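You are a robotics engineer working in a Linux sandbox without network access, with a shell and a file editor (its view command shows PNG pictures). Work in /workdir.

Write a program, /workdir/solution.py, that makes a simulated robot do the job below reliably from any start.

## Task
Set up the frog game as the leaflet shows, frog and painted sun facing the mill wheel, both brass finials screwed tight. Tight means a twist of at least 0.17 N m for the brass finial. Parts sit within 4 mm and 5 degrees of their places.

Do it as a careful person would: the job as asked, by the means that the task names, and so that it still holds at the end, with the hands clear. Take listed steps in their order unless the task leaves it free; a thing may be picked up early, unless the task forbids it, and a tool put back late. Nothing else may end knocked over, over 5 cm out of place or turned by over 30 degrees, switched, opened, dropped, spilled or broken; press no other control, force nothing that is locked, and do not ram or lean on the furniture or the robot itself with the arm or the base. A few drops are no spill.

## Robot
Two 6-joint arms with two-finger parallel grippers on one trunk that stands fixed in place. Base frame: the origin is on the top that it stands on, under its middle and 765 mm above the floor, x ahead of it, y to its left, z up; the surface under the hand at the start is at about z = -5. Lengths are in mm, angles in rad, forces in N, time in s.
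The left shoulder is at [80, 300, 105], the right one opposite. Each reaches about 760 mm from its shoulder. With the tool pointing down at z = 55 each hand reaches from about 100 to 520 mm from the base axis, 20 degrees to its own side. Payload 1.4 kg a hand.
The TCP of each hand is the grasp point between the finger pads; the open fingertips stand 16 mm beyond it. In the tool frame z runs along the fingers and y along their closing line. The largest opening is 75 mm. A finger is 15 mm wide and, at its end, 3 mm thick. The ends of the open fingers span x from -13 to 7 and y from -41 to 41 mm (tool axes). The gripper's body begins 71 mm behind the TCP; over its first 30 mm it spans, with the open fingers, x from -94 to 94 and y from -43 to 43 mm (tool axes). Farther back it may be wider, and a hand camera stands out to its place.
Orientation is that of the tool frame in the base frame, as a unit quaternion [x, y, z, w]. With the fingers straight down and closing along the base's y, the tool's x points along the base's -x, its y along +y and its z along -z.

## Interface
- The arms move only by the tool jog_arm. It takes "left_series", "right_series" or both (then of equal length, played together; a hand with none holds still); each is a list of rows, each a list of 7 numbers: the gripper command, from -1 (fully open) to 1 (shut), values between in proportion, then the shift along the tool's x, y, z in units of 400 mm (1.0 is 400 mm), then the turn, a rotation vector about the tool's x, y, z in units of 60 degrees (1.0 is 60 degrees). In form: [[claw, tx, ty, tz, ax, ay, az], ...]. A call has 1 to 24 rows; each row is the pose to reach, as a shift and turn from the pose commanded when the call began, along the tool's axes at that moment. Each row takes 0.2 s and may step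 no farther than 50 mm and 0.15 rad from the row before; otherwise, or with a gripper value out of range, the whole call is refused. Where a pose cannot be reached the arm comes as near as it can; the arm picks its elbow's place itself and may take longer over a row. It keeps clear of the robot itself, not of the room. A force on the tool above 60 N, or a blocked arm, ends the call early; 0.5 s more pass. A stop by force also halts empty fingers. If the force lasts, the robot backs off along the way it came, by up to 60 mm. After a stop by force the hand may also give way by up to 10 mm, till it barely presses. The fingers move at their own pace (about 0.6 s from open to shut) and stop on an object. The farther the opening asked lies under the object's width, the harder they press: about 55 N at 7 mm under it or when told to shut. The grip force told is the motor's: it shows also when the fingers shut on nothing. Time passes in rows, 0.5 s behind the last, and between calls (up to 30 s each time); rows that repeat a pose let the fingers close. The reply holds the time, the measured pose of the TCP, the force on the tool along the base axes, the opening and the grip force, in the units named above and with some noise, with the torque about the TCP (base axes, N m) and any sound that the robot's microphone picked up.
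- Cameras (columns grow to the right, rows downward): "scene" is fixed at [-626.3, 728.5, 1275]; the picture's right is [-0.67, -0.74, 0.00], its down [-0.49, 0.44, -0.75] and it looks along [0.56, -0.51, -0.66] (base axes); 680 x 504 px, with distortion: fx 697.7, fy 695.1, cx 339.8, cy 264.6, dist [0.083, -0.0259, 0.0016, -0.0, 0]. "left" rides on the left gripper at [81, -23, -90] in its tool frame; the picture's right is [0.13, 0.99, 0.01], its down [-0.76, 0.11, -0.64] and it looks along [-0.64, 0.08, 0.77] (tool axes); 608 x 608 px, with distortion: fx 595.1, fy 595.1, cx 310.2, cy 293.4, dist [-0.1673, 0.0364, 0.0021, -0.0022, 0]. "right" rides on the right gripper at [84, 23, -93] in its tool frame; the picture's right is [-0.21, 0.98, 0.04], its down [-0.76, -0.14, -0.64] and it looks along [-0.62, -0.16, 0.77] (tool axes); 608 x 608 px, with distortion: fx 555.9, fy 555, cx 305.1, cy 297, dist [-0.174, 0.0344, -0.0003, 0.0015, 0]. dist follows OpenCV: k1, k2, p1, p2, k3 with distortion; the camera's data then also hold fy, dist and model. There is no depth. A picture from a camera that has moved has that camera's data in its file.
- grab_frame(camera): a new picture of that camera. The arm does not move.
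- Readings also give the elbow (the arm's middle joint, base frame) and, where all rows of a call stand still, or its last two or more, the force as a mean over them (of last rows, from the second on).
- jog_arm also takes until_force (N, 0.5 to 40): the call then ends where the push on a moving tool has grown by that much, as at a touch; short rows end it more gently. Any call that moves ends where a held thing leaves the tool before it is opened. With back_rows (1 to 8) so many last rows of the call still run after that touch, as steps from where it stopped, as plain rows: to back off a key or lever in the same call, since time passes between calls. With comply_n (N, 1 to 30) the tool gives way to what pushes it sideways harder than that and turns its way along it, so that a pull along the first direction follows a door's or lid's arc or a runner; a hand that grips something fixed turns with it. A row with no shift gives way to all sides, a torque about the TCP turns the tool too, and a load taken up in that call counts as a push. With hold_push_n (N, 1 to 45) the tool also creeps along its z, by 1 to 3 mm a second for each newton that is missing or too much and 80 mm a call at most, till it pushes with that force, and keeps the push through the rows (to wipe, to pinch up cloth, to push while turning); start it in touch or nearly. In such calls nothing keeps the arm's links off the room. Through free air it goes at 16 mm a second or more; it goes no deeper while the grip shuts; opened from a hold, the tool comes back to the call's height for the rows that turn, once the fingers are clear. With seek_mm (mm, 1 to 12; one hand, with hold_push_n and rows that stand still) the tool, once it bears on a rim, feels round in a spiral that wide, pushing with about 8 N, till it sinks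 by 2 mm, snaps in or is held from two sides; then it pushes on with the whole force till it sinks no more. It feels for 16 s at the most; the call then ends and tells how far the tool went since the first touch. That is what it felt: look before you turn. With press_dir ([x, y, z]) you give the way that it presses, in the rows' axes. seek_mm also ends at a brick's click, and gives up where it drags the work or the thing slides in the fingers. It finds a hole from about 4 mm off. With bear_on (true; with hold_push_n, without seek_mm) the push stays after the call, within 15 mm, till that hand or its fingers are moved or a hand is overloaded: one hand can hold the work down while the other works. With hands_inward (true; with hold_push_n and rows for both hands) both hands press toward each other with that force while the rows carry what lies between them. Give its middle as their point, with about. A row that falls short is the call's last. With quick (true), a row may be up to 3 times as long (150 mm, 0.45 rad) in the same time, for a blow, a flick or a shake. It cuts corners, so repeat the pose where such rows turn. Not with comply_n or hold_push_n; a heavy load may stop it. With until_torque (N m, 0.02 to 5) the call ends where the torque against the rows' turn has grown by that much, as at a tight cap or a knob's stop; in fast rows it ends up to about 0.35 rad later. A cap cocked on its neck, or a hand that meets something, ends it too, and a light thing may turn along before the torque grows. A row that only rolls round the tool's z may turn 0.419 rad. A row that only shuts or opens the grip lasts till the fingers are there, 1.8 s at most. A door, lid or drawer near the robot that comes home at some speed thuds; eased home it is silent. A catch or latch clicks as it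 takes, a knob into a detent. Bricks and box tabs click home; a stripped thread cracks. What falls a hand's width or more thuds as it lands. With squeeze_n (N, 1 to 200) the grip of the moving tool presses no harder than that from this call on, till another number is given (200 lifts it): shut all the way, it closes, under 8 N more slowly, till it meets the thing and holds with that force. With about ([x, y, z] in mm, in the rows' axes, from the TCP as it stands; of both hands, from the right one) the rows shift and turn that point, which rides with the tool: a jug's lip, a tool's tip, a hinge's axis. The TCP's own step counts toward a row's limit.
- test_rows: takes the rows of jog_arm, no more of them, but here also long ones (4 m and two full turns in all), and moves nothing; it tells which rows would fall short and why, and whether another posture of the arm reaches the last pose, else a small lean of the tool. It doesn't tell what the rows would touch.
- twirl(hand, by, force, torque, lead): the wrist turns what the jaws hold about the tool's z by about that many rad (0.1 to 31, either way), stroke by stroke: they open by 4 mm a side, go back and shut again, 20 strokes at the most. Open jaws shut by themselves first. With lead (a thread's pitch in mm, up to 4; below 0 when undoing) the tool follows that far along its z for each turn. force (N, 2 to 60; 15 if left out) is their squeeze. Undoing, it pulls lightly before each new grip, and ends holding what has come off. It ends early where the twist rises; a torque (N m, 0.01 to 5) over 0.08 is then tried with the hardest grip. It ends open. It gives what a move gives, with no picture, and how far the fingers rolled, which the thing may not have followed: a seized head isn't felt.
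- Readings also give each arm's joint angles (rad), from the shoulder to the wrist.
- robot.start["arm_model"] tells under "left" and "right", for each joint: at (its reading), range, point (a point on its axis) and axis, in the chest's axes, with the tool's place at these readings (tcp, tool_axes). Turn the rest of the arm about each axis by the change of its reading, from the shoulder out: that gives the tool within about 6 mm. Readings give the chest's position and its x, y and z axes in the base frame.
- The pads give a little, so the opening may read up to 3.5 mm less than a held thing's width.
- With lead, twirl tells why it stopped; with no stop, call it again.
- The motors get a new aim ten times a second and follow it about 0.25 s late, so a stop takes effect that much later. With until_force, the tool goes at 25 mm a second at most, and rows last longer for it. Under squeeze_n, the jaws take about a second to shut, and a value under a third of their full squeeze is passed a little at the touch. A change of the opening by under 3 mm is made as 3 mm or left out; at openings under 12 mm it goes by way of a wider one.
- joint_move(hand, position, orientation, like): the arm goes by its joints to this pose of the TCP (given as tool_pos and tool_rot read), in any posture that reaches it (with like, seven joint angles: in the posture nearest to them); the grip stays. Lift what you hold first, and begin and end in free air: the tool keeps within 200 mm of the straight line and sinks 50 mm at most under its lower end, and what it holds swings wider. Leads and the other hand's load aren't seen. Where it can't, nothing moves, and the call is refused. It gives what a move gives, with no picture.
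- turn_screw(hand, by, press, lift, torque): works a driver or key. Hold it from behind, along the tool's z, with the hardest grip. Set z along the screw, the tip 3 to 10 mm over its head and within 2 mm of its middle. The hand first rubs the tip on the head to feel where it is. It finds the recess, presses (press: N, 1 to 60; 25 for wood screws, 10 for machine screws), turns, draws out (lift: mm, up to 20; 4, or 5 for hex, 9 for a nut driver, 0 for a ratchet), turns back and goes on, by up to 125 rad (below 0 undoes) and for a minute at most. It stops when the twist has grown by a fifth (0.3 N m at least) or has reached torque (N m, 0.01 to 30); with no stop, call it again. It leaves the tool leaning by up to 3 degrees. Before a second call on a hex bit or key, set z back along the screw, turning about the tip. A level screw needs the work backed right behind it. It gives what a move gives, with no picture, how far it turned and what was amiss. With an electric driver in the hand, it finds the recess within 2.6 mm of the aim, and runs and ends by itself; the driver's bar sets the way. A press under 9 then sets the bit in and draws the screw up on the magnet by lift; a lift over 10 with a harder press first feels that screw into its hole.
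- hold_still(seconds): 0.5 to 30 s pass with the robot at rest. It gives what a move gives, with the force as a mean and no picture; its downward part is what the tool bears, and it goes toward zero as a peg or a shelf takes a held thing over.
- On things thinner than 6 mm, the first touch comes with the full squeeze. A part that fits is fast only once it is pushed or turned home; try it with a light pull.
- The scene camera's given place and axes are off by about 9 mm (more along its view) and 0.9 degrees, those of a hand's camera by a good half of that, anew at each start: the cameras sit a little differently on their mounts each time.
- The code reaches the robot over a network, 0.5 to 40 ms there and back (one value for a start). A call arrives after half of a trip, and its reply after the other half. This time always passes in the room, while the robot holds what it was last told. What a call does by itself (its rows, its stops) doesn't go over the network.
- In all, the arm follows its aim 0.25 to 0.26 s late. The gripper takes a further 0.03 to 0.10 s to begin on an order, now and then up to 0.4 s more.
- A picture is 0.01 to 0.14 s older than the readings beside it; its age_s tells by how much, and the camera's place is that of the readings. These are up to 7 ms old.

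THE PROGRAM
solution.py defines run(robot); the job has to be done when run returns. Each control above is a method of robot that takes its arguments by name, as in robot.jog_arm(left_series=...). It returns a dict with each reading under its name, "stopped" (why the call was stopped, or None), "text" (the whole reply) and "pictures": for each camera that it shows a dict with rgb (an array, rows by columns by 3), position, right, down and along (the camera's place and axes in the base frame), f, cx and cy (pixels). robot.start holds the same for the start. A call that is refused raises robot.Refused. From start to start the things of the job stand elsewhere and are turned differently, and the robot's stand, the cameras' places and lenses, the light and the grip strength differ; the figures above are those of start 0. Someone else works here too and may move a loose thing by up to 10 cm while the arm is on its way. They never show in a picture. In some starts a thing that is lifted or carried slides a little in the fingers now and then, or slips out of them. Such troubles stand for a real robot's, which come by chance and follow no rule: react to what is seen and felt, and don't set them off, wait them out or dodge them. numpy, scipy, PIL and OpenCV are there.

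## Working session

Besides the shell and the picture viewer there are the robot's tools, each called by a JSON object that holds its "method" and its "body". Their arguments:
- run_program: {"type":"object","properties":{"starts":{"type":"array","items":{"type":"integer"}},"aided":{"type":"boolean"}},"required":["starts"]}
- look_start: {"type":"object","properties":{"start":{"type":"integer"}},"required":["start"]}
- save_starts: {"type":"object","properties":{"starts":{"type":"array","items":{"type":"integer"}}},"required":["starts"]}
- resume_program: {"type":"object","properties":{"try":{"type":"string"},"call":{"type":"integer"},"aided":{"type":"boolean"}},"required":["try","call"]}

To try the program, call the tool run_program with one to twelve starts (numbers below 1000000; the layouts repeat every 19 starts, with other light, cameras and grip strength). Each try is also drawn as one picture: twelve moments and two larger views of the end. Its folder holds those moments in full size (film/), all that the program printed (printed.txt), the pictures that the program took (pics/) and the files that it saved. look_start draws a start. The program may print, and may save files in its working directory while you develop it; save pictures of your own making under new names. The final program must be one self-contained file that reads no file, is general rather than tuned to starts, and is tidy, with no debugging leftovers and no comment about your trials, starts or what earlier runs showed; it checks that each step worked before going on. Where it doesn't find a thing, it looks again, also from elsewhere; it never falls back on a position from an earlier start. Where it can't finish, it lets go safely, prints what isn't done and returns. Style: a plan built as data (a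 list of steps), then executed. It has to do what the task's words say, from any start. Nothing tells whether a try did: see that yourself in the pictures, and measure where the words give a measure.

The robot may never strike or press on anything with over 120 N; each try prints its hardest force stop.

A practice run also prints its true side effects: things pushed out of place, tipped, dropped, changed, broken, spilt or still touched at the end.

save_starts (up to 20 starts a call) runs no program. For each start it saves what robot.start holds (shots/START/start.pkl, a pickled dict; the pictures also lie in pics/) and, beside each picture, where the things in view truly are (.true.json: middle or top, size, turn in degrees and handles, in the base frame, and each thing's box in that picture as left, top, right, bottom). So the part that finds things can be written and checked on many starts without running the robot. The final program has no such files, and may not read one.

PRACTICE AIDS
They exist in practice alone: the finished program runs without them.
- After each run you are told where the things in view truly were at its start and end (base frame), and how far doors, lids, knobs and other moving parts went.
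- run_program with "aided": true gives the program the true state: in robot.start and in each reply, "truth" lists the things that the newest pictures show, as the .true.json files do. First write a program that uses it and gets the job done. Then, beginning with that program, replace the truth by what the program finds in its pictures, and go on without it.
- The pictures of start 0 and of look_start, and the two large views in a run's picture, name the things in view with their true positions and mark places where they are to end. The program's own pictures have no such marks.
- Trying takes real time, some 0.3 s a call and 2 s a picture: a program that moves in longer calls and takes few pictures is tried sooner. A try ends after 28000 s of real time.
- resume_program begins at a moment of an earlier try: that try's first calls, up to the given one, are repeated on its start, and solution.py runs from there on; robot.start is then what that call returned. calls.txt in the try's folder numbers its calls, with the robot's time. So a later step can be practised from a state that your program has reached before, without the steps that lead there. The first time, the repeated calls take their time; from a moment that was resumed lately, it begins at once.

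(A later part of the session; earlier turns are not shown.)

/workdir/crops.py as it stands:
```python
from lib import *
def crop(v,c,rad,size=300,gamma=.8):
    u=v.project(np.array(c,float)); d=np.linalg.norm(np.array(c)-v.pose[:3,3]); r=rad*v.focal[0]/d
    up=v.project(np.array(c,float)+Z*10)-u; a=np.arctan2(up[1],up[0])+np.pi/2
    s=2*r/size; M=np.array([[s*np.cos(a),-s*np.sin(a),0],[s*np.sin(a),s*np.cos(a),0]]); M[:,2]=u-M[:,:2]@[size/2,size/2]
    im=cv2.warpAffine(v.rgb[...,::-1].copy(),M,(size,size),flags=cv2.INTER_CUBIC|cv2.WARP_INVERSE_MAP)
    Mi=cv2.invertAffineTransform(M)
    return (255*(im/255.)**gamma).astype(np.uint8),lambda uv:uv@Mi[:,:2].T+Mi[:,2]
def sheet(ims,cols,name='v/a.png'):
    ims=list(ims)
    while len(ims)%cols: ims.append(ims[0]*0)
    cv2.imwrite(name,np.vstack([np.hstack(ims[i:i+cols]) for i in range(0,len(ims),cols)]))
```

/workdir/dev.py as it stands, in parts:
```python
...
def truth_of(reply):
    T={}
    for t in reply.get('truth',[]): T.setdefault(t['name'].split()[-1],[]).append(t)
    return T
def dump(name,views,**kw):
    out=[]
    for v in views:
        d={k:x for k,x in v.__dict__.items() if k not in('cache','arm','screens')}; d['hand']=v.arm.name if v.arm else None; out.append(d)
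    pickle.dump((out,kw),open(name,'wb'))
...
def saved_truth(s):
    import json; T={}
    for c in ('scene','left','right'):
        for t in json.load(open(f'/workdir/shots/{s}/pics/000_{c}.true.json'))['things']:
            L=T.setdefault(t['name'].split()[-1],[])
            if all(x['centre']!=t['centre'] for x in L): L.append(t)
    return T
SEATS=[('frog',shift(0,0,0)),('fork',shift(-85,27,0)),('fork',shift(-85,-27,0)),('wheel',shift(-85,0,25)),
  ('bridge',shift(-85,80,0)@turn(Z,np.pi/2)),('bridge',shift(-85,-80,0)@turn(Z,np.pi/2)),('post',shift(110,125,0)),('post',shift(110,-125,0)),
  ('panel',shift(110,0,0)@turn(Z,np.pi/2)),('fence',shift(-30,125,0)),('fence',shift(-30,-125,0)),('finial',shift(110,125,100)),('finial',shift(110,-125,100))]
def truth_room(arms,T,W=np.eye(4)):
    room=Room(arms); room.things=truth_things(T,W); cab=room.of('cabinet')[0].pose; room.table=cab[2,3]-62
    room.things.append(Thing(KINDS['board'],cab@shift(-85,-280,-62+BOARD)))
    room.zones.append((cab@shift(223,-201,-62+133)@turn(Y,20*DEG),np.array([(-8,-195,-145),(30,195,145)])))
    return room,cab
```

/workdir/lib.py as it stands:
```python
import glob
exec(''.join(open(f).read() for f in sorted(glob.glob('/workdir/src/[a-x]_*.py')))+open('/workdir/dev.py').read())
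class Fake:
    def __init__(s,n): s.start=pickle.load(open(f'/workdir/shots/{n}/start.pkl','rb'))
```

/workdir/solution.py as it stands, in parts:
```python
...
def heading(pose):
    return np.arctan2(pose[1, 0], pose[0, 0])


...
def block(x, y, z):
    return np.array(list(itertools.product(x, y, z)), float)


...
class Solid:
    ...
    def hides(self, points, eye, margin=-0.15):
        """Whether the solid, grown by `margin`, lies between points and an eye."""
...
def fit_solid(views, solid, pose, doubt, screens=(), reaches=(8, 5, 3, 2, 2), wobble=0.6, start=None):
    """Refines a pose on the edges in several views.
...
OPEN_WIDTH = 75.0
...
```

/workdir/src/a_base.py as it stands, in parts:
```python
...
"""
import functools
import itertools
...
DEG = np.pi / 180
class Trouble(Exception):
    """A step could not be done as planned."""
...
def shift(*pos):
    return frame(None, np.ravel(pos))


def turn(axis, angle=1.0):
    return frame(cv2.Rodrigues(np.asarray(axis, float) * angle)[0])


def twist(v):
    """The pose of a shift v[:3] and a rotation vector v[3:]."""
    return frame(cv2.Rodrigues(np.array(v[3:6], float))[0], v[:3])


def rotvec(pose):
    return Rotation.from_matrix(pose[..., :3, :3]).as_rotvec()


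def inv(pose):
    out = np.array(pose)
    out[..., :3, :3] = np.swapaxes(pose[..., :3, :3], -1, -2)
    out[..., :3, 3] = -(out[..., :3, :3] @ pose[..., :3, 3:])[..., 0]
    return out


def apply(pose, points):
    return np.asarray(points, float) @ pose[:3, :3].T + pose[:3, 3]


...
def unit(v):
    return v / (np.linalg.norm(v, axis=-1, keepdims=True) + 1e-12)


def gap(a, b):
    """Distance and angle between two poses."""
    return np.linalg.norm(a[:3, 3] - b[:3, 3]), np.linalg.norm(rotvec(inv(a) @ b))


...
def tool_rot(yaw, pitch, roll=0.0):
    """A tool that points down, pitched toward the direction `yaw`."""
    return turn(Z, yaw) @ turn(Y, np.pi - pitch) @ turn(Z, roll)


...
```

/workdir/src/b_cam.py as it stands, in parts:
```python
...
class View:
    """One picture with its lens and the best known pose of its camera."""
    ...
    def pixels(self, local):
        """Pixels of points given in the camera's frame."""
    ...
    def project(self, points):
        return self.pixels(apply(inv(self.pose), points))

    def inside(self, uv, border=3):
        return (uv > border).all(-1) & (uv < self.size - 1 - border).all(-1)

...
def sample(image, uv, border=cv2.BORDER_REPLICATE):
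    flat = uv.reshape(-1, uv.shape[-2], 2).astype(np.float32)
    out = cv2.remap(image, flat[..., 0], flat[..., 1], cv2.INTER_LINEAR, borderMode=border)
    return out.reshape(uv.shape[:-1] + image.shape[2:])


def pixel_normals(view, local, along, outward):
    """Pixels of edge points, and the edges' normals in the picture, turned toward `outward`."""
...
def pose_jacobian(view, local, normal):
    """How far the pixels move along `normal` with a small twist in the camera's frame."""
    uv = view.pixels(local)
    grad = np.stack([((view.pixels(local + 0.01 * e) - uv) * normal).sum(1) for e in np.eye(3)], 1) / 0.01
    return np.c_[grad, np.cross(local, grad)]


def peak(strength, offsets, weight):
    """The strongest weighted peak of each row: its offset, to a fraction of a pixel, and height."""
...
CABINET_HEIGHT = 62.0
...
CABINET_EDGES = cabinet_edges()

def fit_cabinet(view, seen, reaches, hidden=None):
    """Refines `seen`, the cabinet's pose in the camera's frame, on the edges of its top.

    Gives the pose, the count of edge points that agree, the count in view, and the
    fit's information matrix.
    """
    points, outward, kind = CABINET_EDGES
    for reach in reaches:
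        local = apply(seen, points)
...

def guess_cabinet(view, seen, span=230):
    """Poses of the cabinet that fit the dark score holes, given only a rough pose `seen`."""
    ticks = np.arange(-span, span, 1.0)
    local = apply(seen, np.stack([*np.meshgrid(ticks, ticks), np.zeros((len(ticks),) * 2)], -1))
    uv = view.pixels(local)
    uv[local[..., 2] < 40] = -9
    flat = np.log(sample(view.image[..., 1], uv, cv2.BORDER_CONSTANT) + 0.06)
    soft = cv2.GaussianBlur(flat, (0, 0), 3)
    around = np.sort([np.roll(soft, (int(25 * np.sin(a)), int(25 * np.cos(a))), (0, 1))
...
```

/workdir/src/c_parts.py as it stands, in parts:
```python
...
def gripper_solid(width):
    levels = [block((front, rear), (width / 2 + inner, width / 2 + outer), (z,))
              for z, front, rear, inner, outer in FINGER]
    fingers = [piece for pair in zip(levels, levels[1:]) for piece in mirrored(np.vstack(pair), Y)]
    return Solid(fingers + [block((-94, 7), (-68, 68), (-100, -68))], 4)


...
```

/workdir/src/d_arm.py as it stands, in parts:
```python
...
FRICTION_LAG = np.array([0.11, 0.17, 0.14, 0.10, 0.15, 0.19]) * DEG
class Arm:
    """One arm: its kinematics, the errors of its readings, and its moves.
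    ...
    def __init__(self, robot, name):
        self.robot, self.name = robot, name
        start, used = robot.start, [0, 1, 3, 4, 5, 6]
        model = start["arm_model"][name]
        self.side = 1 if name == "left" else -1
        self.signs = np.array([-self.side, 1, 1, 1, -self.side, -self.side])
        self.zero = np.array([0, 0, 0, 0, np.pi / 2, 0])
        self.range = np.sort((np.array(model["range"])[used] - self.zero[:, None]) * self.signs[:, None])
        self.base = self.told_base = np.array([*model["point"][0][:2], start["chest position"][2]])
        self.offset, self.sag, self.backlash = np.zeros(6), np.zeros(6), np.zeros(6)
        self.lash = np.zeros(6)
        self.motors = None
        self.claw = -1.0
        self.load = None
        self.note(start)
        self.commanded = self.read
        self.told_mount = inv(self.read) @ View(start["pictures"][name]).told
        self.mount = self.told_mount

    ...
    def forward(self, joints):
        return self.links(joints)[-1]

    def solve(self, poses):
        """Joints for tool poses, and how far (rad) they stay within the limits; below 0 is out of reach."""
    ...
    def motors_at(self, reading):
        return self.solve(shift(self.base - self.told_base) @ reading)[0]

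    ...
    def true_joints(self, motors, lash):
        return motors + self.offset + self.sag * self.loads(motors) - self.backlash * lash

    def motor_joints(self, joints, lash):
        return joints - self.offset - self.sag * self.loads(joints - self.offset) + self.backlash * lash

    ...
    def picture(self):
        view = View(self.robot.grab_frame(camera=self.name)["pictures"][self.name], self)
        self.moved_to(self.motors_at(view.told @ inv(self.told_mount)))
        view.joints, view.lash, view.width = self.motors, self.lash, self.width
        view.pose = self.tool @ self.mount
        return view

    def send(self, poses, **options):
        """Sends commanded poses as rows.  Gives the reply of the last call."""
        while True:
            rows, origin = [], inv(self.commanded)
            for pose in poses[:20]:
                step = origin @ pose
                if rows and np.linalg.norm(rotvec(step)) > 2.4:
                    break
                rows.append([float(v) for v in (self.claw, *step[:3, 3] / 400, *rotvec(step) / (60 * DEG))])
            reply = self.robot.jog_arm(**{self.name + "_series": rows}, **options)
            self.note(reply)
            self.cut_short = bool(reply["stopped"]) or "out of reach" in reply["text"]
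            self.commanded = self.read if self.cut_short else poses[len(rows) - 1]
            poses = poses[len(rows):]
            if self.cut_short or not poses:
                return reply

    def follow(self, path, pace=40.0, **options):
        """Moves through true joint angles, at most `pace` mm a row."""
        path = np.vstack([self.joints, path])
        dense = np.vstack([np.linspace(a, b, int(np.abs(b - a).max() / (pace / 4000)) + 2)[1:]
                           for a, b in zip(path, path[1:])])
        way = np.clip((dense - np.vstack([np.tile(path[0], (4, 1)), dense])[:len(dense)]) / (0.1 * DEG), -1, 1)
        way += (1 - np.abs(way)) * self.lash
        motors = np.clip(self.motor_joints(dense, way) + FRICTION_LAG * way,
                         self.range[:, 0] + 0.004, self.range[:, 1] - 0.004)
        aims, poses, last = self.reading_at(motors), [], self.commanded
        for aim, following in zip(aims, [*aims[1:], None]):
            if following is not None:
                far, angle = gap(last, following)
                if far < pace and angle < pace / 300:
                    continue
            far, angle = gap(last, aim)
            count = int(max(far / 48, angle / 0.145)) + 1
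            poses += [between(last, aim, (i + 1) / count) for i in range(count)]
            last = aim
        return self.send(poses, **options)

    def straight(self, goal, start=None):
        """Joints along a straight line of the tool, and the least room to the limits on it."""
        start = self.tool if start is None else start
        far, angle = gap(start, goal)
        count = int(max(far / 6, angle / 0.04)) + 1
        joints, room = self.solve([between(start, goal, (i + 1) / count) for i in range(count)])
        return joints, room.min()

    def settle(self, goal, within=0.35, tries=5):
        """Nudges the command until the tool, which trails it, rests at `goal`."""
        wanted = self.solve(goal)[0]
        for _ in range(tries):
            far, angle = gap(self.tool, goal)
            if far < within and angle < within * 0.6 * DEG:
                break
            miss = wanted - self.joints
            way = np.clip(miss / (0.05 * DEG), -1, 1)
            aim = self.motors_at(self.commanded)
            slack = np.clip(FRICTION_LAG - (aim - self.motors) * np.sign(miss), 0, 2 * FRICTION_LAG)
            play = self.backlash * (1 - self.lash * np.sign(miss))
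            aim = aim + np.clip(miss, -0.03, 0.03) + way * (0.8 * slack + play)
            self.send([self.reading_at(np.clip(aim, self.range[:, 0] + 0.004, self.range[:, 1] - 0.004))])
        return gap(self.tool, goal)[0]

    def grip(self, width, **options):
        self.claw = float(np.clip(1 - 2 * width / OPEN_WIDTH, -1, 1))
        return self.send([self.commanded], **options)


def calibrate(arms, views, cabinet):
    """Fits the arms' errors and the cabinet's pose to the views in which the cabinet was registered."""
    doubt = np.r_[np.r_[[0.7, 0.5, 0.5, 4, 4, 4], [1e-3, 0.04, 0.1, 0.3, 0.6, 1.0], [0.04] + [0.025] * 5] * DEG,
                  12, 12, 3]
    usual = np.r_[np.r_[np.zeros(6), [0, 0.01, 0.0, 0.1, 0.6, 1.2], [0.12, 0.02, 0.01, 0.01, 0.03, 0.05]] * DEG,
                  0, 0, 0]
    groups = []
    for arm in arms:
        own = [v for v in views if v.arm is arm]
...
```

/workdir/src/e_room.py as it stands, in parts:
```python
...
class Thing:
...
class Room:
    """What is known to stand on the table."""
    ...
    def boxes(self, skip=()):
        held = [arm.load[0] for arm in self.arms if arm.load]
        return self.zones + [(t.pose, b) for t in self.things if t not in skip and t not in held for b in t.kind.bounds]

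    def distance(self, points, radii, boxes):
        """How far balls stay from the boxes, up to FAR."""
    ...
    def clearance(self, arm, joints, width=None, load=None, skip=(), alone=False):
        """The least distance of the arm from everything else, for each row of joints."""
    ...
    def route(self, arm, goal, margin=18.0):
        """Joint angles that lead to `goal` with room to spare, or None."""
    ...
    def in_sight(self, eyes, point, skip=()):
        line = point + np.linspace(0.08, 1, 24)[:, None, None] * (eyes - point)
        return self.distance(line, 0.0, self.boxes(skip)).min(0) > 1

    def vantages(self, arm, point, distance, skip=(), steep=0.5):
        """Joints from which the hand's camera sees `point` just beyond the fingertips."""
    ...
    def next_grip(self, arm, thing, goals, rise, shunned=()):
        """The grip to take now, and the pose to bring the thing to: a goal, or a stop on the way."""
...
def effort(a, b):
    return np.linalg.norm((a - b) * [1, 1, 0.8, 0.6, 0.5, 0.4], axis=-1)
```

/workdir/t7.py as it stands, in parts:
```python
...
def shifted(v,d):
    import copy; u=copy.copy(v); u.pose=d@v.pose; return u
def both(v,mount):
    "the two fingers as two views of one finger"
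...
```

```bash
cd /workdir; python3 - <<'E'
s=open('/workdir/src/b_cam.py').read()
a=s.index('def fit_cabinet'); b=s.index('def guess_cabinet')
s=s[:a]+'''def fit_cabinet(view, seen, reaches, doubt=(30.0, 0.1), bare=True):
    """Refines `seen`, the cabinet's pose in the camera's frame, on the `bare` edges of its top.

    The camera may be off by `doubt` (mm, rad).  Gives the pose, the count of edge points
    that agree and the count in view.
    """
    points, outward, kind = CABINET_EDGES
    prior, first, off = np.diag(np.repeat(doubt, 3) ** -2.0), seen, np.zeros(6)
    for reach in reaches:
        local = apply(seen, points)
        uv, normal = pixel_normals(view, local, np.cross(Z, outward) @ seen[:3, :3].T, outward @ seen[:3, :3].T)
        shown = view.inside(uv) & (local[:, 2] > 30) & bare
        offsets = np.arange(-reach - 1, reach + 1.01, 0.5)
        line = sample(view.image, uv[:, None] + offsets[None, :, None] * normal[:, None])
        step, level = line[:, 2:] - line[:, :-2], line[:, 1:-1].mean(2) + 0.15
        strength = np.choose(kind[:, None], [step[..., 1], 0.6 * step[..., 1] - step[..., 0], step[..., 0],
                                             np.linalg.norm(step, axis=2)]).clip(0)
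        found, height, i = peak(strength, offsets[1:-1], np.exp(-0.8 * (offsets[1:-1] / reach) ** 2))
        trust = np.clip(height / level[np.arange(len(i)), i] / 0.08, 0, 1) ** 2 * shown
        target = uv + found[:, None] * normal
        for _ in range(3):
            local = apply(seen, points)
            miss = ((view.pixels(local) - target) * normal).sum(1) * shown
            jac = pose_jacobian(view, local, normal) * shown[:, None]
            weight = trust / (1 + (4 * miss / reach) ** 2) * 2 / reach
            off = off - np.linalg.solve((jac.T * weight) @ jac + prior, (jac.T * weight) @ miss + prior @ off)
            seen = twist(off) @ first
    return seen, (trust * (np.abs(miss) < 0.9)).sum(), shown.sum()


def green_patch(view, level):
    """The middle of the green patch that is most like the cabinet's top, or None."""
    grid = np.stack(np.meshgrid(np.arange(100, 700, 4.0), np.arange(-600, 300, 4.0), [level]), -1)[:, :, 0]
    r, g, b = np.moveaxis(sample(view.image, view.project(grid), cv2.BORDER_CONSTANT), -1, 0)
    green = ((g > 1.15 * r + 0.02) & (g > 1.05 * b)).astype(np.float32)
    share = cv2.GaussianBlur(cv2.blur(green, (64, 71), borderType=cv2.BORDER_CONSTANT), (0, 0), 3)
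    return grid.reshape(-1, 3)[share.argmax()] if share.max() > 0.2 else None


'''+s[b:]
open('/workdir/src/b_cam.py','w').write(s)

s=open('/workdir/src/d_arm.py').read()
s=s.replace("        self.lash = np.zeros(6)\n        self.motors = None","        self.lash, self.droop = np.zeros(6), np.zeros(6)\n        self.motors = None")
s=s.replace("self.motor_joints(dense, way) + FRICTION_LAG * way,","self.motor_joints(dense, way) + FRICTION_LAG * way + self.droop,")
s=s.replace('''        view.pose = self.tool @ self.mount
''','''        view.pose = self.tool @ self.mount
        view.screens = [(gripper_solid(round(self.width)), self.tool, 1.0)]
''')
s=s.replace('''        return gap(self.tool, goal)[0]
''','''            trace('   settle', gap(self.tool, goal)[0], miss / DEG, (wanted - self.joints) / DEG)
        return gap(self.tool, goal)[0]

    @property
    def strain(self):
        """How far the joints are held back from their command, beyond what friction accounts for."""
        return self.motors_at(self.commanded) - self.motors - FRICTION_LAG * self.lash

    def relax(self):
        """Takes the command back to where the tool is, so that it pushes on nothing."""
        self.droop = np.zeros(6)
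        self.send([self.read])
''')
s=s.replace('''def calibrate(arms''','''def sight_fingers(arm, views):
    """Finds where the camera sits against the fingers, which stay sharp in a mean of pictures."""
    mean = copy.copy(views[0])
    mean.rgb, mean.cache, mean.screens = np.mean([v.rgb for v in views], 0), {}, []
    mean.pose = mount = arm.told_mount
    rot, spread = mount[:3, :3], np.diag([5, 5, 5, 0.4 * DEG, 0.4 * DEG, 0.4 * DEG])
    doubt = np.block([[rot, np.cross(mount[:3, 3], rot.T).T], [np.zeros((3, 3)), rot]]) @ spread
    fit = max((fit_solid([mean], gripper_solid(round(mean.width)), np.eye(4), doubt, (), (30, 20, 12, 8, 5, 3, 2, 2),
                         0.01, twist(doubt @ [x, y, 0, 0, 0, 0])) for x in (-1, 0, 1) for y in (-1, 0, 1)),
              key=lambda f: f.score)
    trace('fingers', arm.name, fit.score, fit.pose[:3, 3], rotvec(fit.pose) / DEG)
    arm.finger_mount, arm.mount_doubt = mount, spread
    if fit.score > 0.35:
        arm.finger_mount = inv(fit.pose) @ mount
        arm.mount_doubt = spread @ np.linalg.cholesky(4 * np.linalg.inv(fit.info) + np.diag([0.003] * 3 + [0.1] * 3))
    arm.mount = arm.finger_mount


def calibrate(arms''')
open('/workdir/src/d_arm.py','w').write(s)
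s=open('/workdir/src/a_base.py').read()
s=s.replace("import functools","import copy\nimport functools")
open('/workdir/src/a_base.py','w').write(s)
E
cat > src/g_job.py <<'E'


# ---------------------------------------------------------------- the work

class Lost(Trouble):
    """A part is not where it was thought to be."""


def spread(mm, degrees):
    return np.diag(np.r_[np.broadcast_to(mm, 3), np.broadcast_to(degrees, 3) * DEG])


class Worker:
    """Looks at things, takes them and seats them."""

    def __init__(self, robot):
        self.robot = robot
        self.right, self.left = self.arms = Arm(robot, "right"), Arm(robot, "left")
        self.room = Room(self.arms)
        self.cabinet = None

    # ------------------------------------------------------------ moving

    def travel(self, arm, joints):
        for _ in range(3):
            path = self.room.route(arm, joints) or self.room.route(arm, joints, 7.0)
            if path is None:
                break
            arm.follow(path, 30.0 if arm.load else 45.0)
            if not arm.cut_short or (arm.load and arm.width < 2):
                return
            trace('travel cut short', arm.name, arm.text)
        raise Trouble(f"the {arm.name} arm finds no way")

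    def travel_to(self, arm, tool):
        joints, room = arm.solve(tool)
        if room < 0:
            raise Trouble(f"a place is out of the {arm.name} arm's reach")
        self.travel(arm, joints)

    def line(self, arm, tool, pace=12.0, **options):
        joints, room = arm.straight(tool)
        if room < -0.01:
            raise Trouble(f"a place is out of the {arm.name} arm's reach")
        return arm.follow(joints, pace, **options)

    def visit(self, arm, options, costs):
        """Goes to the cheapest of several rows of joints that the arm finds a way to."""
        for k in np.argsort(costs)[:6]:
            try:
                self.travel(arm, options[k])
                return k
            except Trouble:
                continue
        raise Trouble(f"the {arm.name} arm finds no place to look from")

    # ------------------------------------------------------------ seeing

    def screens(self, skip=()):
        return [(t.kind.solid, t.pose, 0.7) for t in self.room.things if t not in skip]

    def picture(self, arm):
        view = arm.picture()
        for other in self.arms:
            if other.load:
                other.load[0].pose = other.tool @ other.load[1]
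            if other is not arm:
                view.screens.append((gripper_solid(round(other.width)), other.tool, 3.0))
        keep_view(view)
        return view

    def register(self, view, rough=False):
        """Finds the cabinet in a view.  Gives whether it was found."""
        cabinet, eye = self.cabinet.pose, view.pose[:3, 3]
        points, bare = apply(cabinet, CABINET_EDGES[0]), np.ones(len(CABINET_EDGES[0]), bool)
        for solid, pose, margin in view.screens + self.screens([self.cabinet]):
            bare[bare] = ~solid.hides(apply(inv(pose), points[bare]), apply(inv(pose), eye), 1.5)
        seen = inv(view.pose) @ cabinet
        if rough:
            fits = [fit_cabinet(view, s, (10, 6, 4, 3, 2, 2)) for s in guess_cabinet(view, seen) + [seen]]
        else:
            fits = [fit_cabinet(view, seen, reaches, (2.5, 0.5 * DEG), bare) for reaches in ((14, 9, 5, 3, 2, 2), (5, 3, 2))]
        seen, agree, shown = max(fits, key=lambda f: f[1])
        trace('  register', view.arm.name, int(agree), shown, (inv(cabinet) @ view.pose @ seen)[:3, 3])
        if agree > (150 if rough else 35) and agree > (0.35 if rough else 0.45) * shown:
            view.on_cabinet = inv(seen)
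        return view.on_cabinet is not None

    def look(self, arm, point, distance, before=(), skip=(), steep=0.5):
        """Takes a picture of a point, from a side unlike those of the views `before`."""
        joints, sides = self.room.vantages(arm, point, distance, skip, steep)
        costs = effort(joints, arm.joints) * 0.3
        for view in before:
            costs += 3 * np.exp(-(np.linalg.norm(sides - unit(view.pose[:3, 3] - point), axis=1) / 0.7) ** 2)
        self.visit(arm, joints, costs)
        return self.picture(arm)

    def calibrate(self):
        """Finds the cabinet, and learns the arms' errors from many views of it."""
        room, views = self.room, []
        middle = green_patch(View(self.robot.start["pictures"]["scene"]), 57.0)
        self.cabinet = Thing(KINDS["cabinet"], shift(middle))
        room.things, room.table = [self.cabinet], middle[2] - CABINET_HEIGHT
        known = room.zones
        room.zones = known + [(shift(middle[0], middle[1], room.table), np.array(b)) for b in UNSEEN]
        for arm, count in ((self.left, 9), (self.right, 14)):
            arm.follow([arm.joints - [0, 0.25, 0.15, 0, 0, 0]])
        for arm, count in ((self.left, 9), (self.right, 14)):
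            options = np.vstack([room.vantages(arm, middle + [dx, dy, 0], far, steep=0.42)[0]
                                 for dx, dy, far in ((0, 0, 230), (-30, 0, 330), (0, 40 * arm.side, 420))])
            own = []
            for _ in range(count):
                apart = np.linalg.norm(options[:, None] - [v.joints for v in own], axis=2).min(1) if own else 0
                self.visit(arm, options, 0.35 * effort(options, arm.joints) - apart)
                own.append(self.picture(arm))
                self.register(own[-1], rough=True)
            sight_fingers(arm, own)
            views += [v for v in own if v.on_cabinet is not None]
            self.stand_by(arm)
        self.cabinet.pose = calibrate(self.arms, views, self.cabinet.pose)
        room.table = self.cabinet.pose[2, 3] - CABINET_HEIGHT
        trace('calibrated', len(views), np.array([np.linalg.norm((inv(self.cabinet.pose) @ v.arm.forward(v.arm.true_joints(v.joints, v.lash)) @ v.arm.mount @ inv(v.on_cabinet))[:3, 3]) for v in views]))
        trace(*[(a.offset / DEG, a.sag / DEG, a.backlash / DEG, a.mount[:3, 3] - a.finger_mount[:3, 3], a.base - a.told_base) for a in self.arms])
        room.zones = known

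    def stand_by(self, arm):
        self.travel_to(arm, shift(190, 290 * arm.side, 260) @ tool_rot(-0.2 * arm.side, 0.7))

    def watch(self, point):
        """Puts the left camera where it sees a place on the cabinet from the side."""
        arm = self.left
        joints, sides = self.room.vantages(arm, point, 400, steep=0.3)
        tools = arm.forward(joints)
        self.visit(arm, joints, -sides[:, 1] + 0.3 * sides[:, 2] + 0.1 * effort(joints, arm.joints)
                   - 0.002 * tools[:, 1, 3])

    def examine(self, arm, thing):
        """Finds a thing's exact pose in close views from several sides."""
        views = []
        for _ in range(3):
            views.append(self.look(arm, thing.middle, 150 + 1.2 * thing.kind.solid.radius, views, [thing]))
        fit = refit(views, thing, self.screens([thing]))
        trace('examine', thing.kind.name, fit.score, fit.shown, gap(fit.pose, thing.pose), fit.slips.ravel())
        if fit.score < 0.3:
            raise Lost(f"the {thing.kind.name} is not where it was")
        thing.pose = fit.pose

    # ------------------------------------------------------------ taking and seating

    def take(self, arm, thing, grip):
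        kind = thing.kind
        tool, width = kind.grips[grip], kind.widths[grip]
        arm.set_width(width + GRIP_SPARE)
        self.travel_to(arm, thing.pose @ tool @ shift(0, 0, -APPROACH))
        fit = fit_solid([self.picture(arm)], kind.solid, thing.pose, spread(0.8, 0.7), self.screens([thing]), wobble=0.1)
        trace('take', kind.name, width, fit.score, fit.shown, (inv(thing.pose @ tool) @ fit.pose @ tool)[:3, 3])
        if fit.score < 0.25:
            raise Lost(f"the {kind.name} is not where it was")
        thing.pose = fit.pose
        self.line(arm, thing.pose @ tool)
        arm.settle(thing.pose @ tool, 0.8, 2)
        before = inv(arm.tool) @ thing.pose
        arm.grip(0, squeeze_n=200)
        trace('  shut', arm.width, (inv(thing.pose @ tool) @ arm.tool)[:3, 3], rotvec(inv(thing.pose @ tool) @ arm.tool) / DEG)
        held = inv(tool)
        held[[0, 2], 3] = before[[0, 2], 3]
        arm.load = (thing, held)
        self.line(arm, shift(0, 0, min(kind.depth, 30) + 8) @ arm.tool, 8.0)
        arm.droop = arm.strain
        trace('  lifted', arm.width, arm.droop / DEG, arm.force, arm.torque)
        if arm.width < width - 5:
            arm.load = None
            raise Lost(f"the {kind.name} is not in the fingers")

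    def sight_load(self, arm, watchers=()):
        """Measures how the held thing sits, against the cabinet where the pictures show it."""
        thing, held = arm.load
        views = [self.picture(a) for a in (arm, *watchers)]
        for view in views:
            if self.register(view):
                moved = self.cabinet.pose @ view.on_cabinet @ inv(view.pose)
                view.pose = moved @ view.pose
                view.screens[0] = (view.screens[0][0], moved @ view.screens[0][1], 1.0)
        tool = views[0].pose @ inv(arm.mount)
        views = views[:1] + [v for v in views[1:] if v.on_cabinet is not None]
        rot = held[:3, :3].T
        doubt = np.block([[rot, np.cross(inv(held)[:3, 3], rot.T).T], [np.zeros((3, 3)), rot]]) @ spread((2, 0.5, 2), (1, 4, 1))
        fit = max((fit_solid(views, thing.kind.solid, tool @ held, doubt, self.screens([thing]), reaches, 0.12)
                   for reaches in ((16, 11, 8, 5, 3, 2, 2), (6, 4, 3, 2, 2))), key=lambda f: f.score)
        trace('  load', thing.kind.name, fit.score, fit.shown, (inv(tool) @ fit.pose @ inv(held))[:3, 3], rotvec(inv(tool) @ fit.pose @ inv(held)) / DEG, fit.slips.ravel())
        keep_fit(views, thing.kind.name, fit)
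        arm.load = (thing, inv(tool) @ fit.pose)
        return inv(arm.tool) @ fit.pose

    def let_go(self, arm, width):
        thing, held = arm.load
        arm.relax()
        thing.pose, arm.load = arm.tool @ held, None
        arm.grip(width + GRIP_SPARE)
        self.line(arm, arm.tool @ shift(0, 0, -APPROACH))

    def set_down(self, arm, pose):
        thing, width = arm.load[0], arm.width
        self.travel_to(arm, shift(0, 0, 20) @ pose @ inv(arm.load[1]))
        arm.droop = arm.strain
        self.sight_load(arm)
        self.line(arm, shift(0, 0, 4) @ pose @ inv(arm.load[1]), 6.0)
        arm.settle(shift(0, 0, 4) @ pose @ inv(arm.load[1]), 1.0, 2)
        self.line(arm, shift(0, 0, -3) @ pose @ inv(arm.load[1]), 3.0)
        trace('  set down', (inv(pose) @ arm.tool @ arm.load[1])[:3, 3], arm.strain / DEG)
        self.let_go(arm, width)

    def seat(self, arm, goal):
        thing, width = arm.load[0], arm.width
        depth = thing.kind.depth
        self.travel_to(arm, shift(0, 0, depth + 10) @ goal @ inv(arm.load[1]))
        arm.droop = arm.strain
        held = self.sight_load(arm, [self.left])
        self.line(arm, shift(0, 0, depth + 3) @ goal @ inv(held), 5.0)
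        arm.settle(shift(0, 0, depth + 3) @ goal @ inv(held))
        held = self.sight_load(arm, [self.left])
        trace('  hover', (inv(goal) @ arm.tool @ held)[:3, 3], rotvec(inv(goal) @ arm.tool @ held) / DEG)
        arm.settle(shift(0, 0, depth + 3) @ goal @ inv(held))
        for over in (3, 10, 20):
            self.line(arm, shift(0, 0, -over) @ goal @ inv(held), 4.0)
            off = inv(goal) @ arm.tool @ held
            trace('  down', over, off[:3, 3], rotvec(off) / DEG, arm.force, arm.torque, arm.strain / DEG, arm.text[-100:] if 'sound' in arm.text else '')
            keep_strain(arm)
            if off[2, 3] < 0.8:
                break
        self.let_go(arm, width)


UNSEEN = [[(-450, -650, 0), (250, 100, 95)], [(-330, 120, 0), (120, 500, 165)], [(130, -500, 0), (400, 60, 300)],
          [(60, 330, 0), (400, 900, 250)]]


def refit(views, thing, screens):
    return max((fit_solid(views, thing.kind.solid, thing.pose @ twist(v), spread(4, 4), screens, reaches)
                for v, reaches in (([0] * 6, (20, 14, 10, 7, 5, 3, 2, 2)), ([0] * 6, (9, 6, 4, 3, 2, 2)))),
               key=lambda f: f.score)
E
python3 - <<'E'
s=open('/workdir/src/d_arm.py').read()
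s=s.replace('''    def grip(self, width, **options):
        self.claw = float(np.clip(1 - 2 * width / OPEN_WIDTH, -1, 1))
''','''    def set_width(self, width):
        self.claw = float(np.clip(1 - 2 * width / OPEN_WIDTH, -1, 1))

    def grip(self, width, **options):
        self.set_width(width)
''')
s=s.replace('''            self.cut_short = bool''','''            self.text = reply["text"]
            self.cut_short = bool''')
open('/workdir/src/d_arm.py','w').write(s)
E
cat >> dev.py <<'E'
KEPT=[];FITS=[];STRAIN=[]
def trace(*a):
    def f(x):
        if isinstance(x,(float,np.floating)): return '%.2f'%x
        if isinstance(x,tuple): return '('+' '.join(map(f,x))+')'
        if isinstance(x,np.ndarray) and x.ndim==1: return '['+' '.join('%.2f'%y if abs(y)<10 else '%.1f'%y for y in x)+']'
        return str(x)
    LOG.write(' '.join(map(f,a))+'\n'); LOG.flush()
import sys
LOG=sys.stdout
def keep_view(v): v.n=len(KEPT); v.mount=v.arm.mount; KEPT.append(v); [setattr(x,'cache',{}) for x in KEPT[-30:-29]]
def keep_fit(views,name,fit): FITS.append(([v.n for v in views],name,fit.pose,fit.slips,fit.score))
def keep_strain(arm): STRAIN.append((arm.name,arm.joints,arm.strain,arm.force,arm.torque))
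E
cat > ex4.py <<'E'
def run(robot):
    global LOG
    import traceback
    LOG=open('log.txt','w')
    w=Worker(robot); R,L=w.arms; T=truth_of(robot.start); t0=time.time()
    try:
        w.calibrate(); cab=w.cabinet.pose; c=T['cabinet'][0]
        W=cab@inv(shift(*c['centre'][:2],c['foot_top_z'][1])@turn(Z,(c['yaw']+90)*DEG))
        room,_=truth_room(w.arms,T,W); room.things=[t for t in room.things if t.kind.name!='cabinet']+[w.cabinet]; w.room=room
        room.zones.append((np.eye(4),np.array([(470,130,0),(800,600,240)]))); room.zones.append((np.eye(4),np.array([(280,330,0),(800,600,390)])))
        w.watch(apply(cab,[-50,0,20]))
        for name,seat in SEATS[:8]:
            c=[t for t in room.of(name) if t.seat is None]; th=c[0]; K=th.kind; goals=np.array([cab@seat@t for t in K.twins])
            trace('=====',name,time.time()-t0)
            if name=='post': w.stand_by(L)
            try:
              for hop in range(4):
                w.examine(R,th)
                g,P,done=room.next_grip(R,th,goals,K.depth+10)
                w.take(R,th,g)
                if done:
                    if name=='post': w.travel_to(R,shift(0,0,60)@P@inv(R.load[1])); w.watch(apply(P,[0,0,40]))
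                    w.seat(R,P); break
                w.set_down(R,P)
            except Trouble as e:
                trace('TROUBLE',e)
                if R.load: raise
            th.seat=seat
        w.stand_by(R); w.picture(L)
    except Exception: trace(traceback.format_exc())
    dump('views.pkl',KEPT,cab=w.cabinet.pose,T=T,fits=FITS,strain=STRAIN,things=[(t.kind.name,t.pose) for t in w.room.things],arms={a.name:{k:getattr(a,k) for k in('offset','sag','backlash','base','mount')} for a in w.arms})
E
cat src/[a-x]_*.py dev.py ex4.py > solution.py; python3 -c "
from lib import *
for s in range(21):
    F=Fake(s); m=green_patch(View(F.start['pictures']['scene']),57.); print(s,m-saved_truth(s)['cabinet'][0]['centre'],end='; ')
"
```

```text
0 [-35.  27.  31.]; 1 [13.  1. 26.]; Traceback (most recent call last):
  File "<string>", line 4, in <module>
    F=Fake(s); m=green_patch(View(F.start['pictures']['scene']),57.); print(s,m-saved_truth(s)['cabinet'][0]['centre'],end='; ')
                                                                              ~^~~~~~~~~~~~~~~~~~~~~~~~~~~~~~~~~~~~~~~
TypeError: unsupported operand type(s) for -: 'NoneType' and 'list'
```

```bash
cd /workdir; rm -f v/*; python3 -c "
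from crops import *
ims=[]
for s in range(21):
    F=Fake(s); v=View(F.start['pictures']['scene']); c=np.array(saved_truth(s)['cabinet'][0]['centre'])+[0,0,31]
    ims.append(crop(v,c,330,220,1)[0]); u=v.project(c+np.array([[40,40,0],[40,-40,0],[-40,40,0],[-40,-40,0],[100,0,0]])); print(s,np.median(sample(v.image,u[None])[0],0),end=' ')
sheet(ims,7)
"
```

```text
0 [0.43 0.59 0.35] 1 [0.33 0.46 0.28] 2 [0.56 0.58 0.47] 3 [0.33 0.47 0.32] 4 [0.3  0.51 0.32] 5 [0.5  0.6  0.45] 6 [0.34 0.53 0.35] 7 [0.31 0.46 0.29] 8 [0.33 0.47 0.32] 9 [0.34 0.5  0.3 ] 10 [0.35 0.56 0.36] 11 [0.34 0.47 0.3 ] 12 [0.34 0.48 0.32] 13 [0.37 0.58 0.35] 14 [0.34 0.45 0.31] 15 [0.33 0.46 0.29] 16 [0.53 0.63 0.45] 17 [0.33 0.49 0.33] 18 [0.34 0.5  0.33] 19 [0.31 0.5  0.33] 20 [0.37 0.6  0.35] 
```

View /workdir/v/a.png

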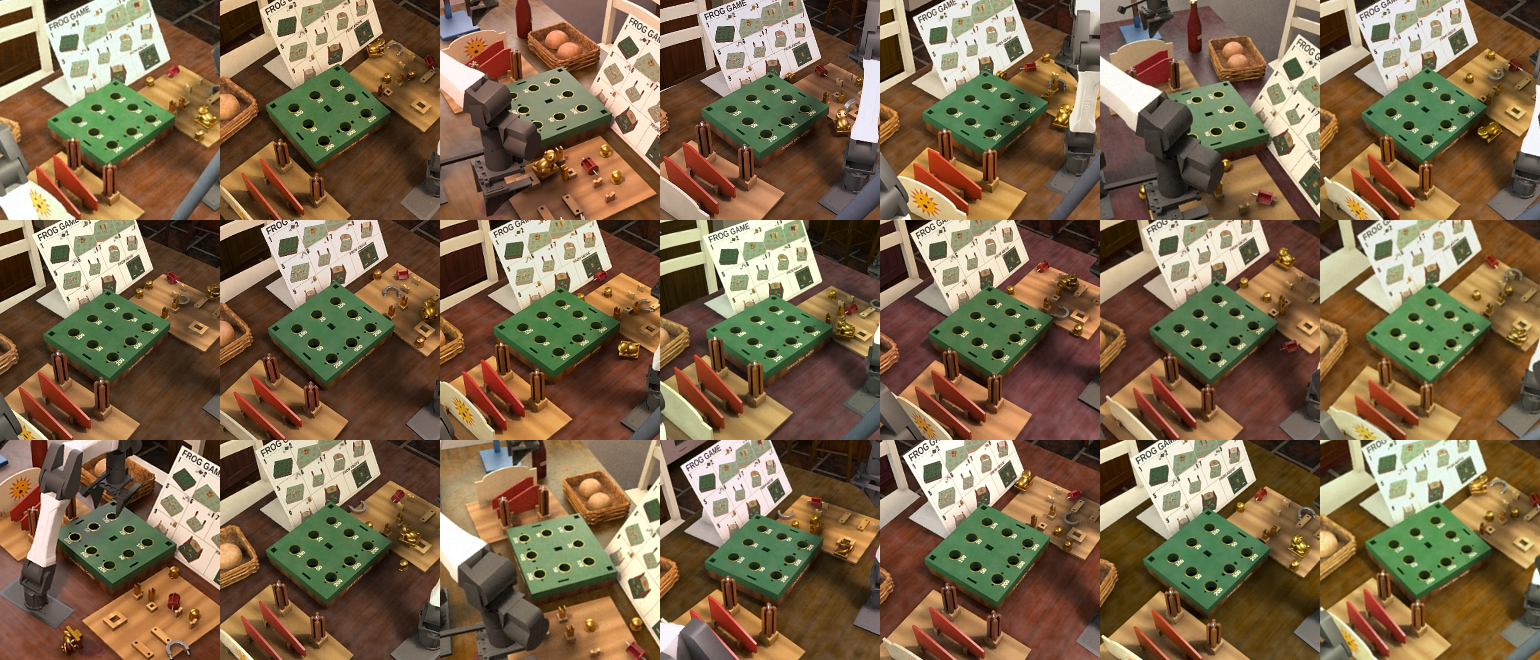

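```bash
cd /workdir; python3 - <<'E'
s=open('/workdir/src/b_cam.py').read()
s=s.replace("green = ((g > 1.15 * r + 0.02) & (g > 1.05 * b)).astype(np.float32)","green = np.clip((g - np.maximum(r, b)) / (g + 0.05) / 0.06, 0, 1)")
s=s.replace("if share.max() > 0.2 else None","if share.max() > 0.1 else None")
open('/workdir/src/b_cam.py','w').write(s)
s=open('/workdir/src/g_job.py').read()
a=s.index('        middle = green_patch'); b=s.index('        for arm, count in ((self.left, 9), (self.right, 14)):\n            options')
s=s[:a]+'''        known = room.zones
        for arm in self.arms:
            arm.follow([arm.joints - [0, 0.25, 0.15, 0, 0, 0]])
        room.zones = known + [(np.eye(4), np.array(b)) for b in UNSEEN_TABLE]
        self.find_cabinet()
        middle = self.cabinet.pose[:3, 3]
        room.zones = known + [(shift(*middle[:2], 0), np.array(b)) for b in UNSEEN]
'''+s[b:]
s=s.replace('''    def calibrate(self):''','''    def find_cabinet(self):
        """Looks over the table, first where the scene camera shows green, till the cabinet's top shows."""
        arm, level = self.right, CABINET_HEIGHT - 5
        hint = green_patch(View(self.robot.start["pictures"]["scene"]), level)
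        ahead = [np.array([arm.base[0] + 360, arm.base[1] + aside, level]) for aside in (0, 150, -150, 300)]
        views = []
        for point in ahead if hint is None else [hint, hint] + ahead:
            views.append(self.look(arm, point, 380, views[-1:]))
            middle = green_patch(views[-1], level)
            self.cabinet = Thing(KINDS["cabinet"], shift(point if middle is None else middle))
            if self.register(views[-1], rough=True):
                seen = views[-1].pose @ inv(views[-1].on_cabinet)
                self.cabinet.pose = shift(*seen[:2, 3], level) @ turn(Z, heading(seen))
                self.room.things = [self.cabinet]
                return
        raise Trouble("the cabinet is not to be seen")

    def calibrate(self):''')
s=s.replace('''UNSEEN = [''','''UNSEEN_TABLE = [[(-100, -900, -20), (900, -450, 100)], [(150, -450, -20), (900, 900, 160)], [(480, -900, 0), (900, 900, 300)]]
UNSEEN = [''')
open('/workdir/src/g_job.py','w').write(s)
E
python3 -c "
from lib import *
for s in range(21):
    F=Fake(s); m=green_patch(View(F.start['pictures']['scene']),57.); print(s,None if m is None else (m-saved_truth(s)['cabinet'][0]['centre'])[:2],end='; ')
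"; cat src/[a-x]_*.py dev.py ex4.py > solution.py
```

```text
0 [-31.  23.]; 1 [13.  1.]; 2 [36. 15.]; 3 [16.  8.]; 4 [19. -4.]; 5 [ 15. -20.]; 6 [13. 14.]; 7 [9. 2.]; 8 [ 8. -7.]; 9 [ -8. -20.]; 10 [ 4. -9.]; 11 [  4. -13.]; 12 [  4. -17.]; 13 [3. 3.]; 14 [43. 17.]; 15 [11. -2.]; 16 [ 23. -15.]; 17 [13. 11.]; 18 [13. -4.]; 19 [-3. 19.]; 20 [25. -7.]; 
```

{"method": "run_program", "body": {"starts": [5], "aided": true}}

```text
start 5: the program crashed; ended at 3 s after 2 calls; force stops 0; side effects: none; picture: runs/011_start5/film.png
truly, at the start (base frame, mm): frog game cabinet middle [441.0, -208.0, 29.0], turned -92.0 degrees; grooved post middle [265.0, 7.0, 77.0], turned 87.0 degrees; side fence middle [340.0, 124.0, 63.0], turned -93.0 degrees; mill fork middle [359.0, -395.0, 33.0], turned -92.0 degrees; arched bridge middle [136.0, -536.0, 23.0], turned -110.0 degrees; grooved post middle [405.0, 1.0, 77.0], turned -88.0 degrees; side fence middle [337.0, 64.0, 63.0], turned -93.0 degrees; mill fork middle [357.0, -455.0, 33.0], turned -92.0 degrees; arched bridge middle [314.0, -601.0, 15.0], turned -153.0 degrees; sun panel middle [343.0, 184.0, 76.0], turned 177.0 degrees; mill wheel middle [455.0, -513.0, 23.0], turned 138.0 degrees; brass frog middle [309.0, -403.0, 41.0], turned 174.0 degrees; brass finial middle [188.0, -378.0, 23.0], turned -100.0 degrees; brass finial middle [413.0, -382.0, 23.0], turned -24.0 degrees; unsealed sauce bottle middle [589.0, 276.0, 105.0], turned 25.0 degrees; frog board middle [346.0, -484.0, 15.0], turned -92.0 degrees
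truly, at the end (base frame, mm): frog game cabinet middle [441.0, -208.0, 29.0], turned -92.0 degrees; side fence middle [340.0, 124.0, 63.0], turned -93.0 degrees; mill fork middle [359.0, -395.0, 33.0], turned -92.0 degrees; arched bridge middle [136.0, -536.0, 23.0], turned -110.0 degrees; grooved post middle [405.0, 1.0, 77.0], turned -88.0 degrees; side fence middle [337.0, 64.0, 63.0], turned -93.0 degrees; mill fork middle [357.0, -455.0, 33.0], turned -92.0 degrees; arched bridge middle [314.0, -601.0, 15.0], turned -153.0 degrees; sun panel middle [343.0, 184.0, 76.0], turned 177.0 degrees; mill wheel middle [455.0, -513.0, 23.0], turned 138.0 degrees; brass frog middle [309.0, -403.0, 41.0], turned 174.0 degrees; brass finial middle [188.0, -378.0, 23.0], turned -100.0 degrees; brass finial middle [413.0, -382.0, 23.0], turned -24.0 degrees; capper bell middle [410.0, 484.0, 264.0], slid to -0.0 (shut 0.0, open 20.0); unsealed sauce bottle middle [589.0, 276.0, 105.0], turned 25.0 degrees; frog board middle [346.0, -484.0, 15.0], turned -92.0 degrees
truly, parts that move: capper bell slides from 0 (shut) to 20 (open) mm: -0 at the start, -0 to -0 on the way, -0 at the end
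Traceback (most recent call last):
  File "solution.py", line 1490, in run
    dump('views.pkl',KEPT,cab=w.cabinet.pose,T=T,fits=FITS,strain=STRAIN,things=[(t.kind.name,t.pose) for t in w.room.things],arms={a.name:{k:getattr(a,k) for k in('offset','sag','backlash','base','mount')} for a in w.arms})
                              ^^^^^^^^^^^^^^
AttributeError: 'NoneType' object has no attribute 'pose'
```

```bash
cd /workdir; cat $(ls -d runs/* | tail -1)/log.txt | cut -c1-260 | head -150
```

```text
Traceback (most recent call last):
  File "solution.py", line 1466, in run
    w.calibrate(); cab=w.cabinet.pose; c=T['cabinet'][0]
    ~~~~~~~~~~~^^
  File "solution.py", line 1263, in calibrate
    self.find_cabinet()
    ~~~~~~~~~~~~~~~~~^^
  File "solution.py", line 1246, in find_cabinet
    views.append(self.look(arm, point, 380, views[-1:]))
                 ~~~~~~~~~^^^^^^^^^^^^^^^^^^^^^^^^^^^^^
  File "solution.py", line 1236, in look
    self.visit(arm, joints, costs)
    ~~~~~~~~~~^^^^^^^^^^^^^^^^^^^^
  File "solution.py", line 1196, in visit
    raise Trouble(f"the {arm.name} arm finds no place to look from")
<run_path>.Trouble: the right arm finds no place to look from
```

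```bash
cd /workdir; cat > t9.py <<'E'
from lib import *
for s in range(0,19):
    F=Fake(s); w=Worker(F); room=w.room
    t=[]
    for arm in w.arms:
        t.append(arm.tool[:3,3]); arm.motors=arm.motors-[0,.25,.15,0,0,0]; t.append(arm.tool[:3,3])
    room.zones+= [(np.eye(4), np.array(b)) for b in UNSEEN_TABLE]
    R=w.right; j,sd=room.vantages(R,np.array(saved_truth(s)['cabinet'][0]['centre'])+[0,0,30],380)
    print(s,np.round(t).astype(int).tolist(),len(j),room.clearance(R,R.joints),room.clearance(w.left,w.left.joints))
E
python3 t9.py
```

```text
0 [[184, -531, 121], [192, -542, 224], [397, 297, 103], [412, 297, 222]] 0 [36.] [16.28]
1 [[188, -628, 120], [191, -634, 245], [398, 297, 114], [409, 297, 233]] 0 [36.] [16.08]
2 [[177, -534, 124], [184, -544, 227], [395, 297, 119], [404, 297, 235]] 0 [36.] [15.98]
3 [[187, -628, 120], [190, -635, 245], [396, 298, 118], [405, 298, 236]] 0 [36.] [17.16]
4 [[159, -541, 125], [165, -551, 228], [398, 298, 119], [406, 298, 237]] 0 [36.] [15.91]
5 [[179, -534, 120], [186, -544, 223], [399, 297, 117], [408, 297, 235]] 0 [36.] [15.98]
6 [[187, -628, 120], [190, -634, 246], [395, 297, 114], [406, 297, 231]] 0 [36.] [15.82]
7 [[191, -528, 124], [198, -538, 227], [398, 297, 118], [407, 297, 235]] 0 [36.] [16.09]
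8 [[164, -534, 125], [171, -544, 226], [396, 297, 127], [401, 297, 243]] 0 [36.] [15.5]
9 [[160, -541, 126], [165, -550, 229], [397, 298, 128], [402, 297, 244]] 0 [36.] [15.2]
10 [[187, -628, 120], [191, -635, 246], [396, 297, 114], [407, 297, 231]] 0 [36.] [16.09]
11 [[174, -536, 121], [181, -547, 224], [397, 297, 102], [413, 297, 221]] 0 [36.] [16.32]
12 [[188, -628, 119], [191, -635, 245], [388, 220, 124], [395, 219, 241]] 0 [36.] [17.08]
13 [[187, -628, 120], [191, -635, 246], [397, 297, 114], [407, 297, 232]] 0 [36.] [16.03]
14 [[397, -297, 121], [405, -297, 238], [389, 221, 113], [399, 218, 232]] 0 [15.27] [17.39]
15 [[187, -628, 119], [191, -636, 245], [399, 297, 114], [410, 297, 233]] 0 [36.] [15.91]
16 [[197, -525, 124], [205, -534, 226], [396, 297, 117], [406, 296, 234]] 0 [36.] [16.1]
17 [[188, -628, 120], [191, -634, 245], [397, 297, 114], [407, 297, 232]] 0 [36.] [16.11]
18 [[189, -627, 121], [192, -633, 246], [398, 297, 115], [408, 297, 233]] 0 [36.] [16.01]
```

```bash
cd /workdir; python3 - <<'E'
s=open('/workdir/src/g_job.py').read()
a=s.index('UNSEEN_TABLE = '); b=s.index('def refit')
s=s[:a]+'''BEYOND_RACK = [[(470, 150, -20), (900, 900, 240)], [(290, 330, -20), (900, 900, 390)]]
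UNSEEN_TABLE = [[(-100, -900, -20), (900, -400, 90)], [(200, -400, -20), (900, 230, 90)],
                [(170, -200, -20), (900, 220, 155)], [(510, -900, -20), (900, 900, 290)]]
UNSEEN = [[(-450, -650, 0), (250, -140, 90)], [(-260, 130, 0), (100, 410, 155)], [(140, -450, 0), (400, 30, 290)]]


'''+s[b:]
s=s.replace('''        known = room.zones
        for arm in self.arms:
            arm.follow([arm.joints - [0, 0.25, 0.15, 0, 0, 0]])
''','''        known = room.zones + [(np.eye(4), np.array(b)) for b in BEYOND_RACK]
        for arm in self.arms:
            arm.follow([arm.joints - [0, 0.35, 0, 0, 0, 0]])
''')
open('/workdir/src/g_job.py','w').write(s)
E
sed -i 's/arm.motors-\[0,.25,.15,0,0,0\]/arm.motors-[0,.35,0,0,0,0]/; s/for b in UNSEEN_TABLE/for b in UNSEEN_TABLE+BEYOND_RACK/; s/range(0,19)/range(0,19,2)/' t9.py; python3 t9.py
```

```text
0 [[184, -531, 121], [172, -515, 202], [397, 297, 103], [379, 297, 212]] 0 [36.] [-39.54]
2 [[177, -534, 124], [165, -517, 205], [395, 297, 119], [371, 297, 226]] 0 [36.] [-39.96]
4 [[159, -541, 125], [148, -523, 205], [398, 298, 119], [374, 298, 227]] 0 [36.] [-40.31]
6 [[187, -628, 120], [175, -605, 232], [395, 297, 114], [373, 297, 222]] 0 [36.] [-39.59]
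8 [[164, -534, 125], [153, -517, 203], [396, 297, 127], [369, 297, 234]] 0 [36.] [-39.7]
10 [[187, -628, 120], [176, -606, 232], [396, 297, 114], [374, 297, 222]] 0 [36.] [-39.73]
12 [[188, -628, 119], [176, -606, 231], [388, 220, 124], [363, 226, 231]] 0 [36.] [25.37]
14 [[397, -297, 121], [373, -297, 229], [389, 221, 113], [367, 225, 222]] 0 [36.] [26.09]
16 [[197, -525, 124], [184, -508, 205], [396, 297, 117], [373, 297, 225]] 0 [36.] [-39.38]
18 [[189, -627, 121], [177, -605, 233], [398, 297, 115], [375, 297, 223]] 0 [36.] [-39.47]
```

```bash
cd /workdir; cat > t10.py <<'E'
from lib import *
F=Fake(5); w=Worker(F); room=w.room; arm=w.right
room.zones+= [(np.eye(4), np.array(b)) for b in UNSEEN_TABLE+BEYOND_RACK]
point=np.array([441,-208,57.])
rots = np.array([tool_rot(*angles) for angles in itertools.product(np.arange(-180, 180, 20) * DEG, np.arange(0, 71, 14) * DEG, np.arange(-110, 111, 22) * DEG)])
for distance in(230,300,380):
    sight = arm.mount[:3, 3] + distance * unit(np.array([0, 0, 50]) - arm.mount[:3, 3])
    rots[:, :3, 3] = point - rots[:, :3, :3] @ sight
    joints, r = arm.solve(rots); eyes = (rots @ arm.mount)[:, :3, 3]
    g=(r>.08)&(unit(eyes - point)[:, 2] > .5); print((r>.08).sum(),g.sum(),(room.clearance(arm,joints[g])>22).sum(),room.in_sight(eyes[g],point).sum())
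E
python3 t10.py
```

```text
271 153 7 0
194 101 63 0
89 41 38 0
```

```bash
cd /workdir; python3 - <<'E'
s=open('/workdir/src/e_room.py').read()
s=s.replace("self.distance(line, 0.0, self.boxes(skip)).min(0) > 1","self.distance(line, 0.0, self.boxes(skip)[len(self.zones):]).min(0) > 1")
open('/workdir/src/e_room.py','w').write(s)
s=open('/workdir/src/g_job.py').read()
s=s.replace("room.vantages(arm, middle + [dx, dy, 0], far, steep=0.42)[0]","room.vantages(arm, middle + [dx, dy, 0], far, [self.cabinet], 0.42)[0]")
s=s.replace("self.room.vantages(arm, point, 400, steep=0.3)","self.room.vantages(arm, point, 400, self.room.things, 0.3)")
open('/workdir/src/g_job.py','w').write(s)
E
cat src/[a-x]_*.py dev.py ex4.py > solution.py
```

```text
(no output)
```

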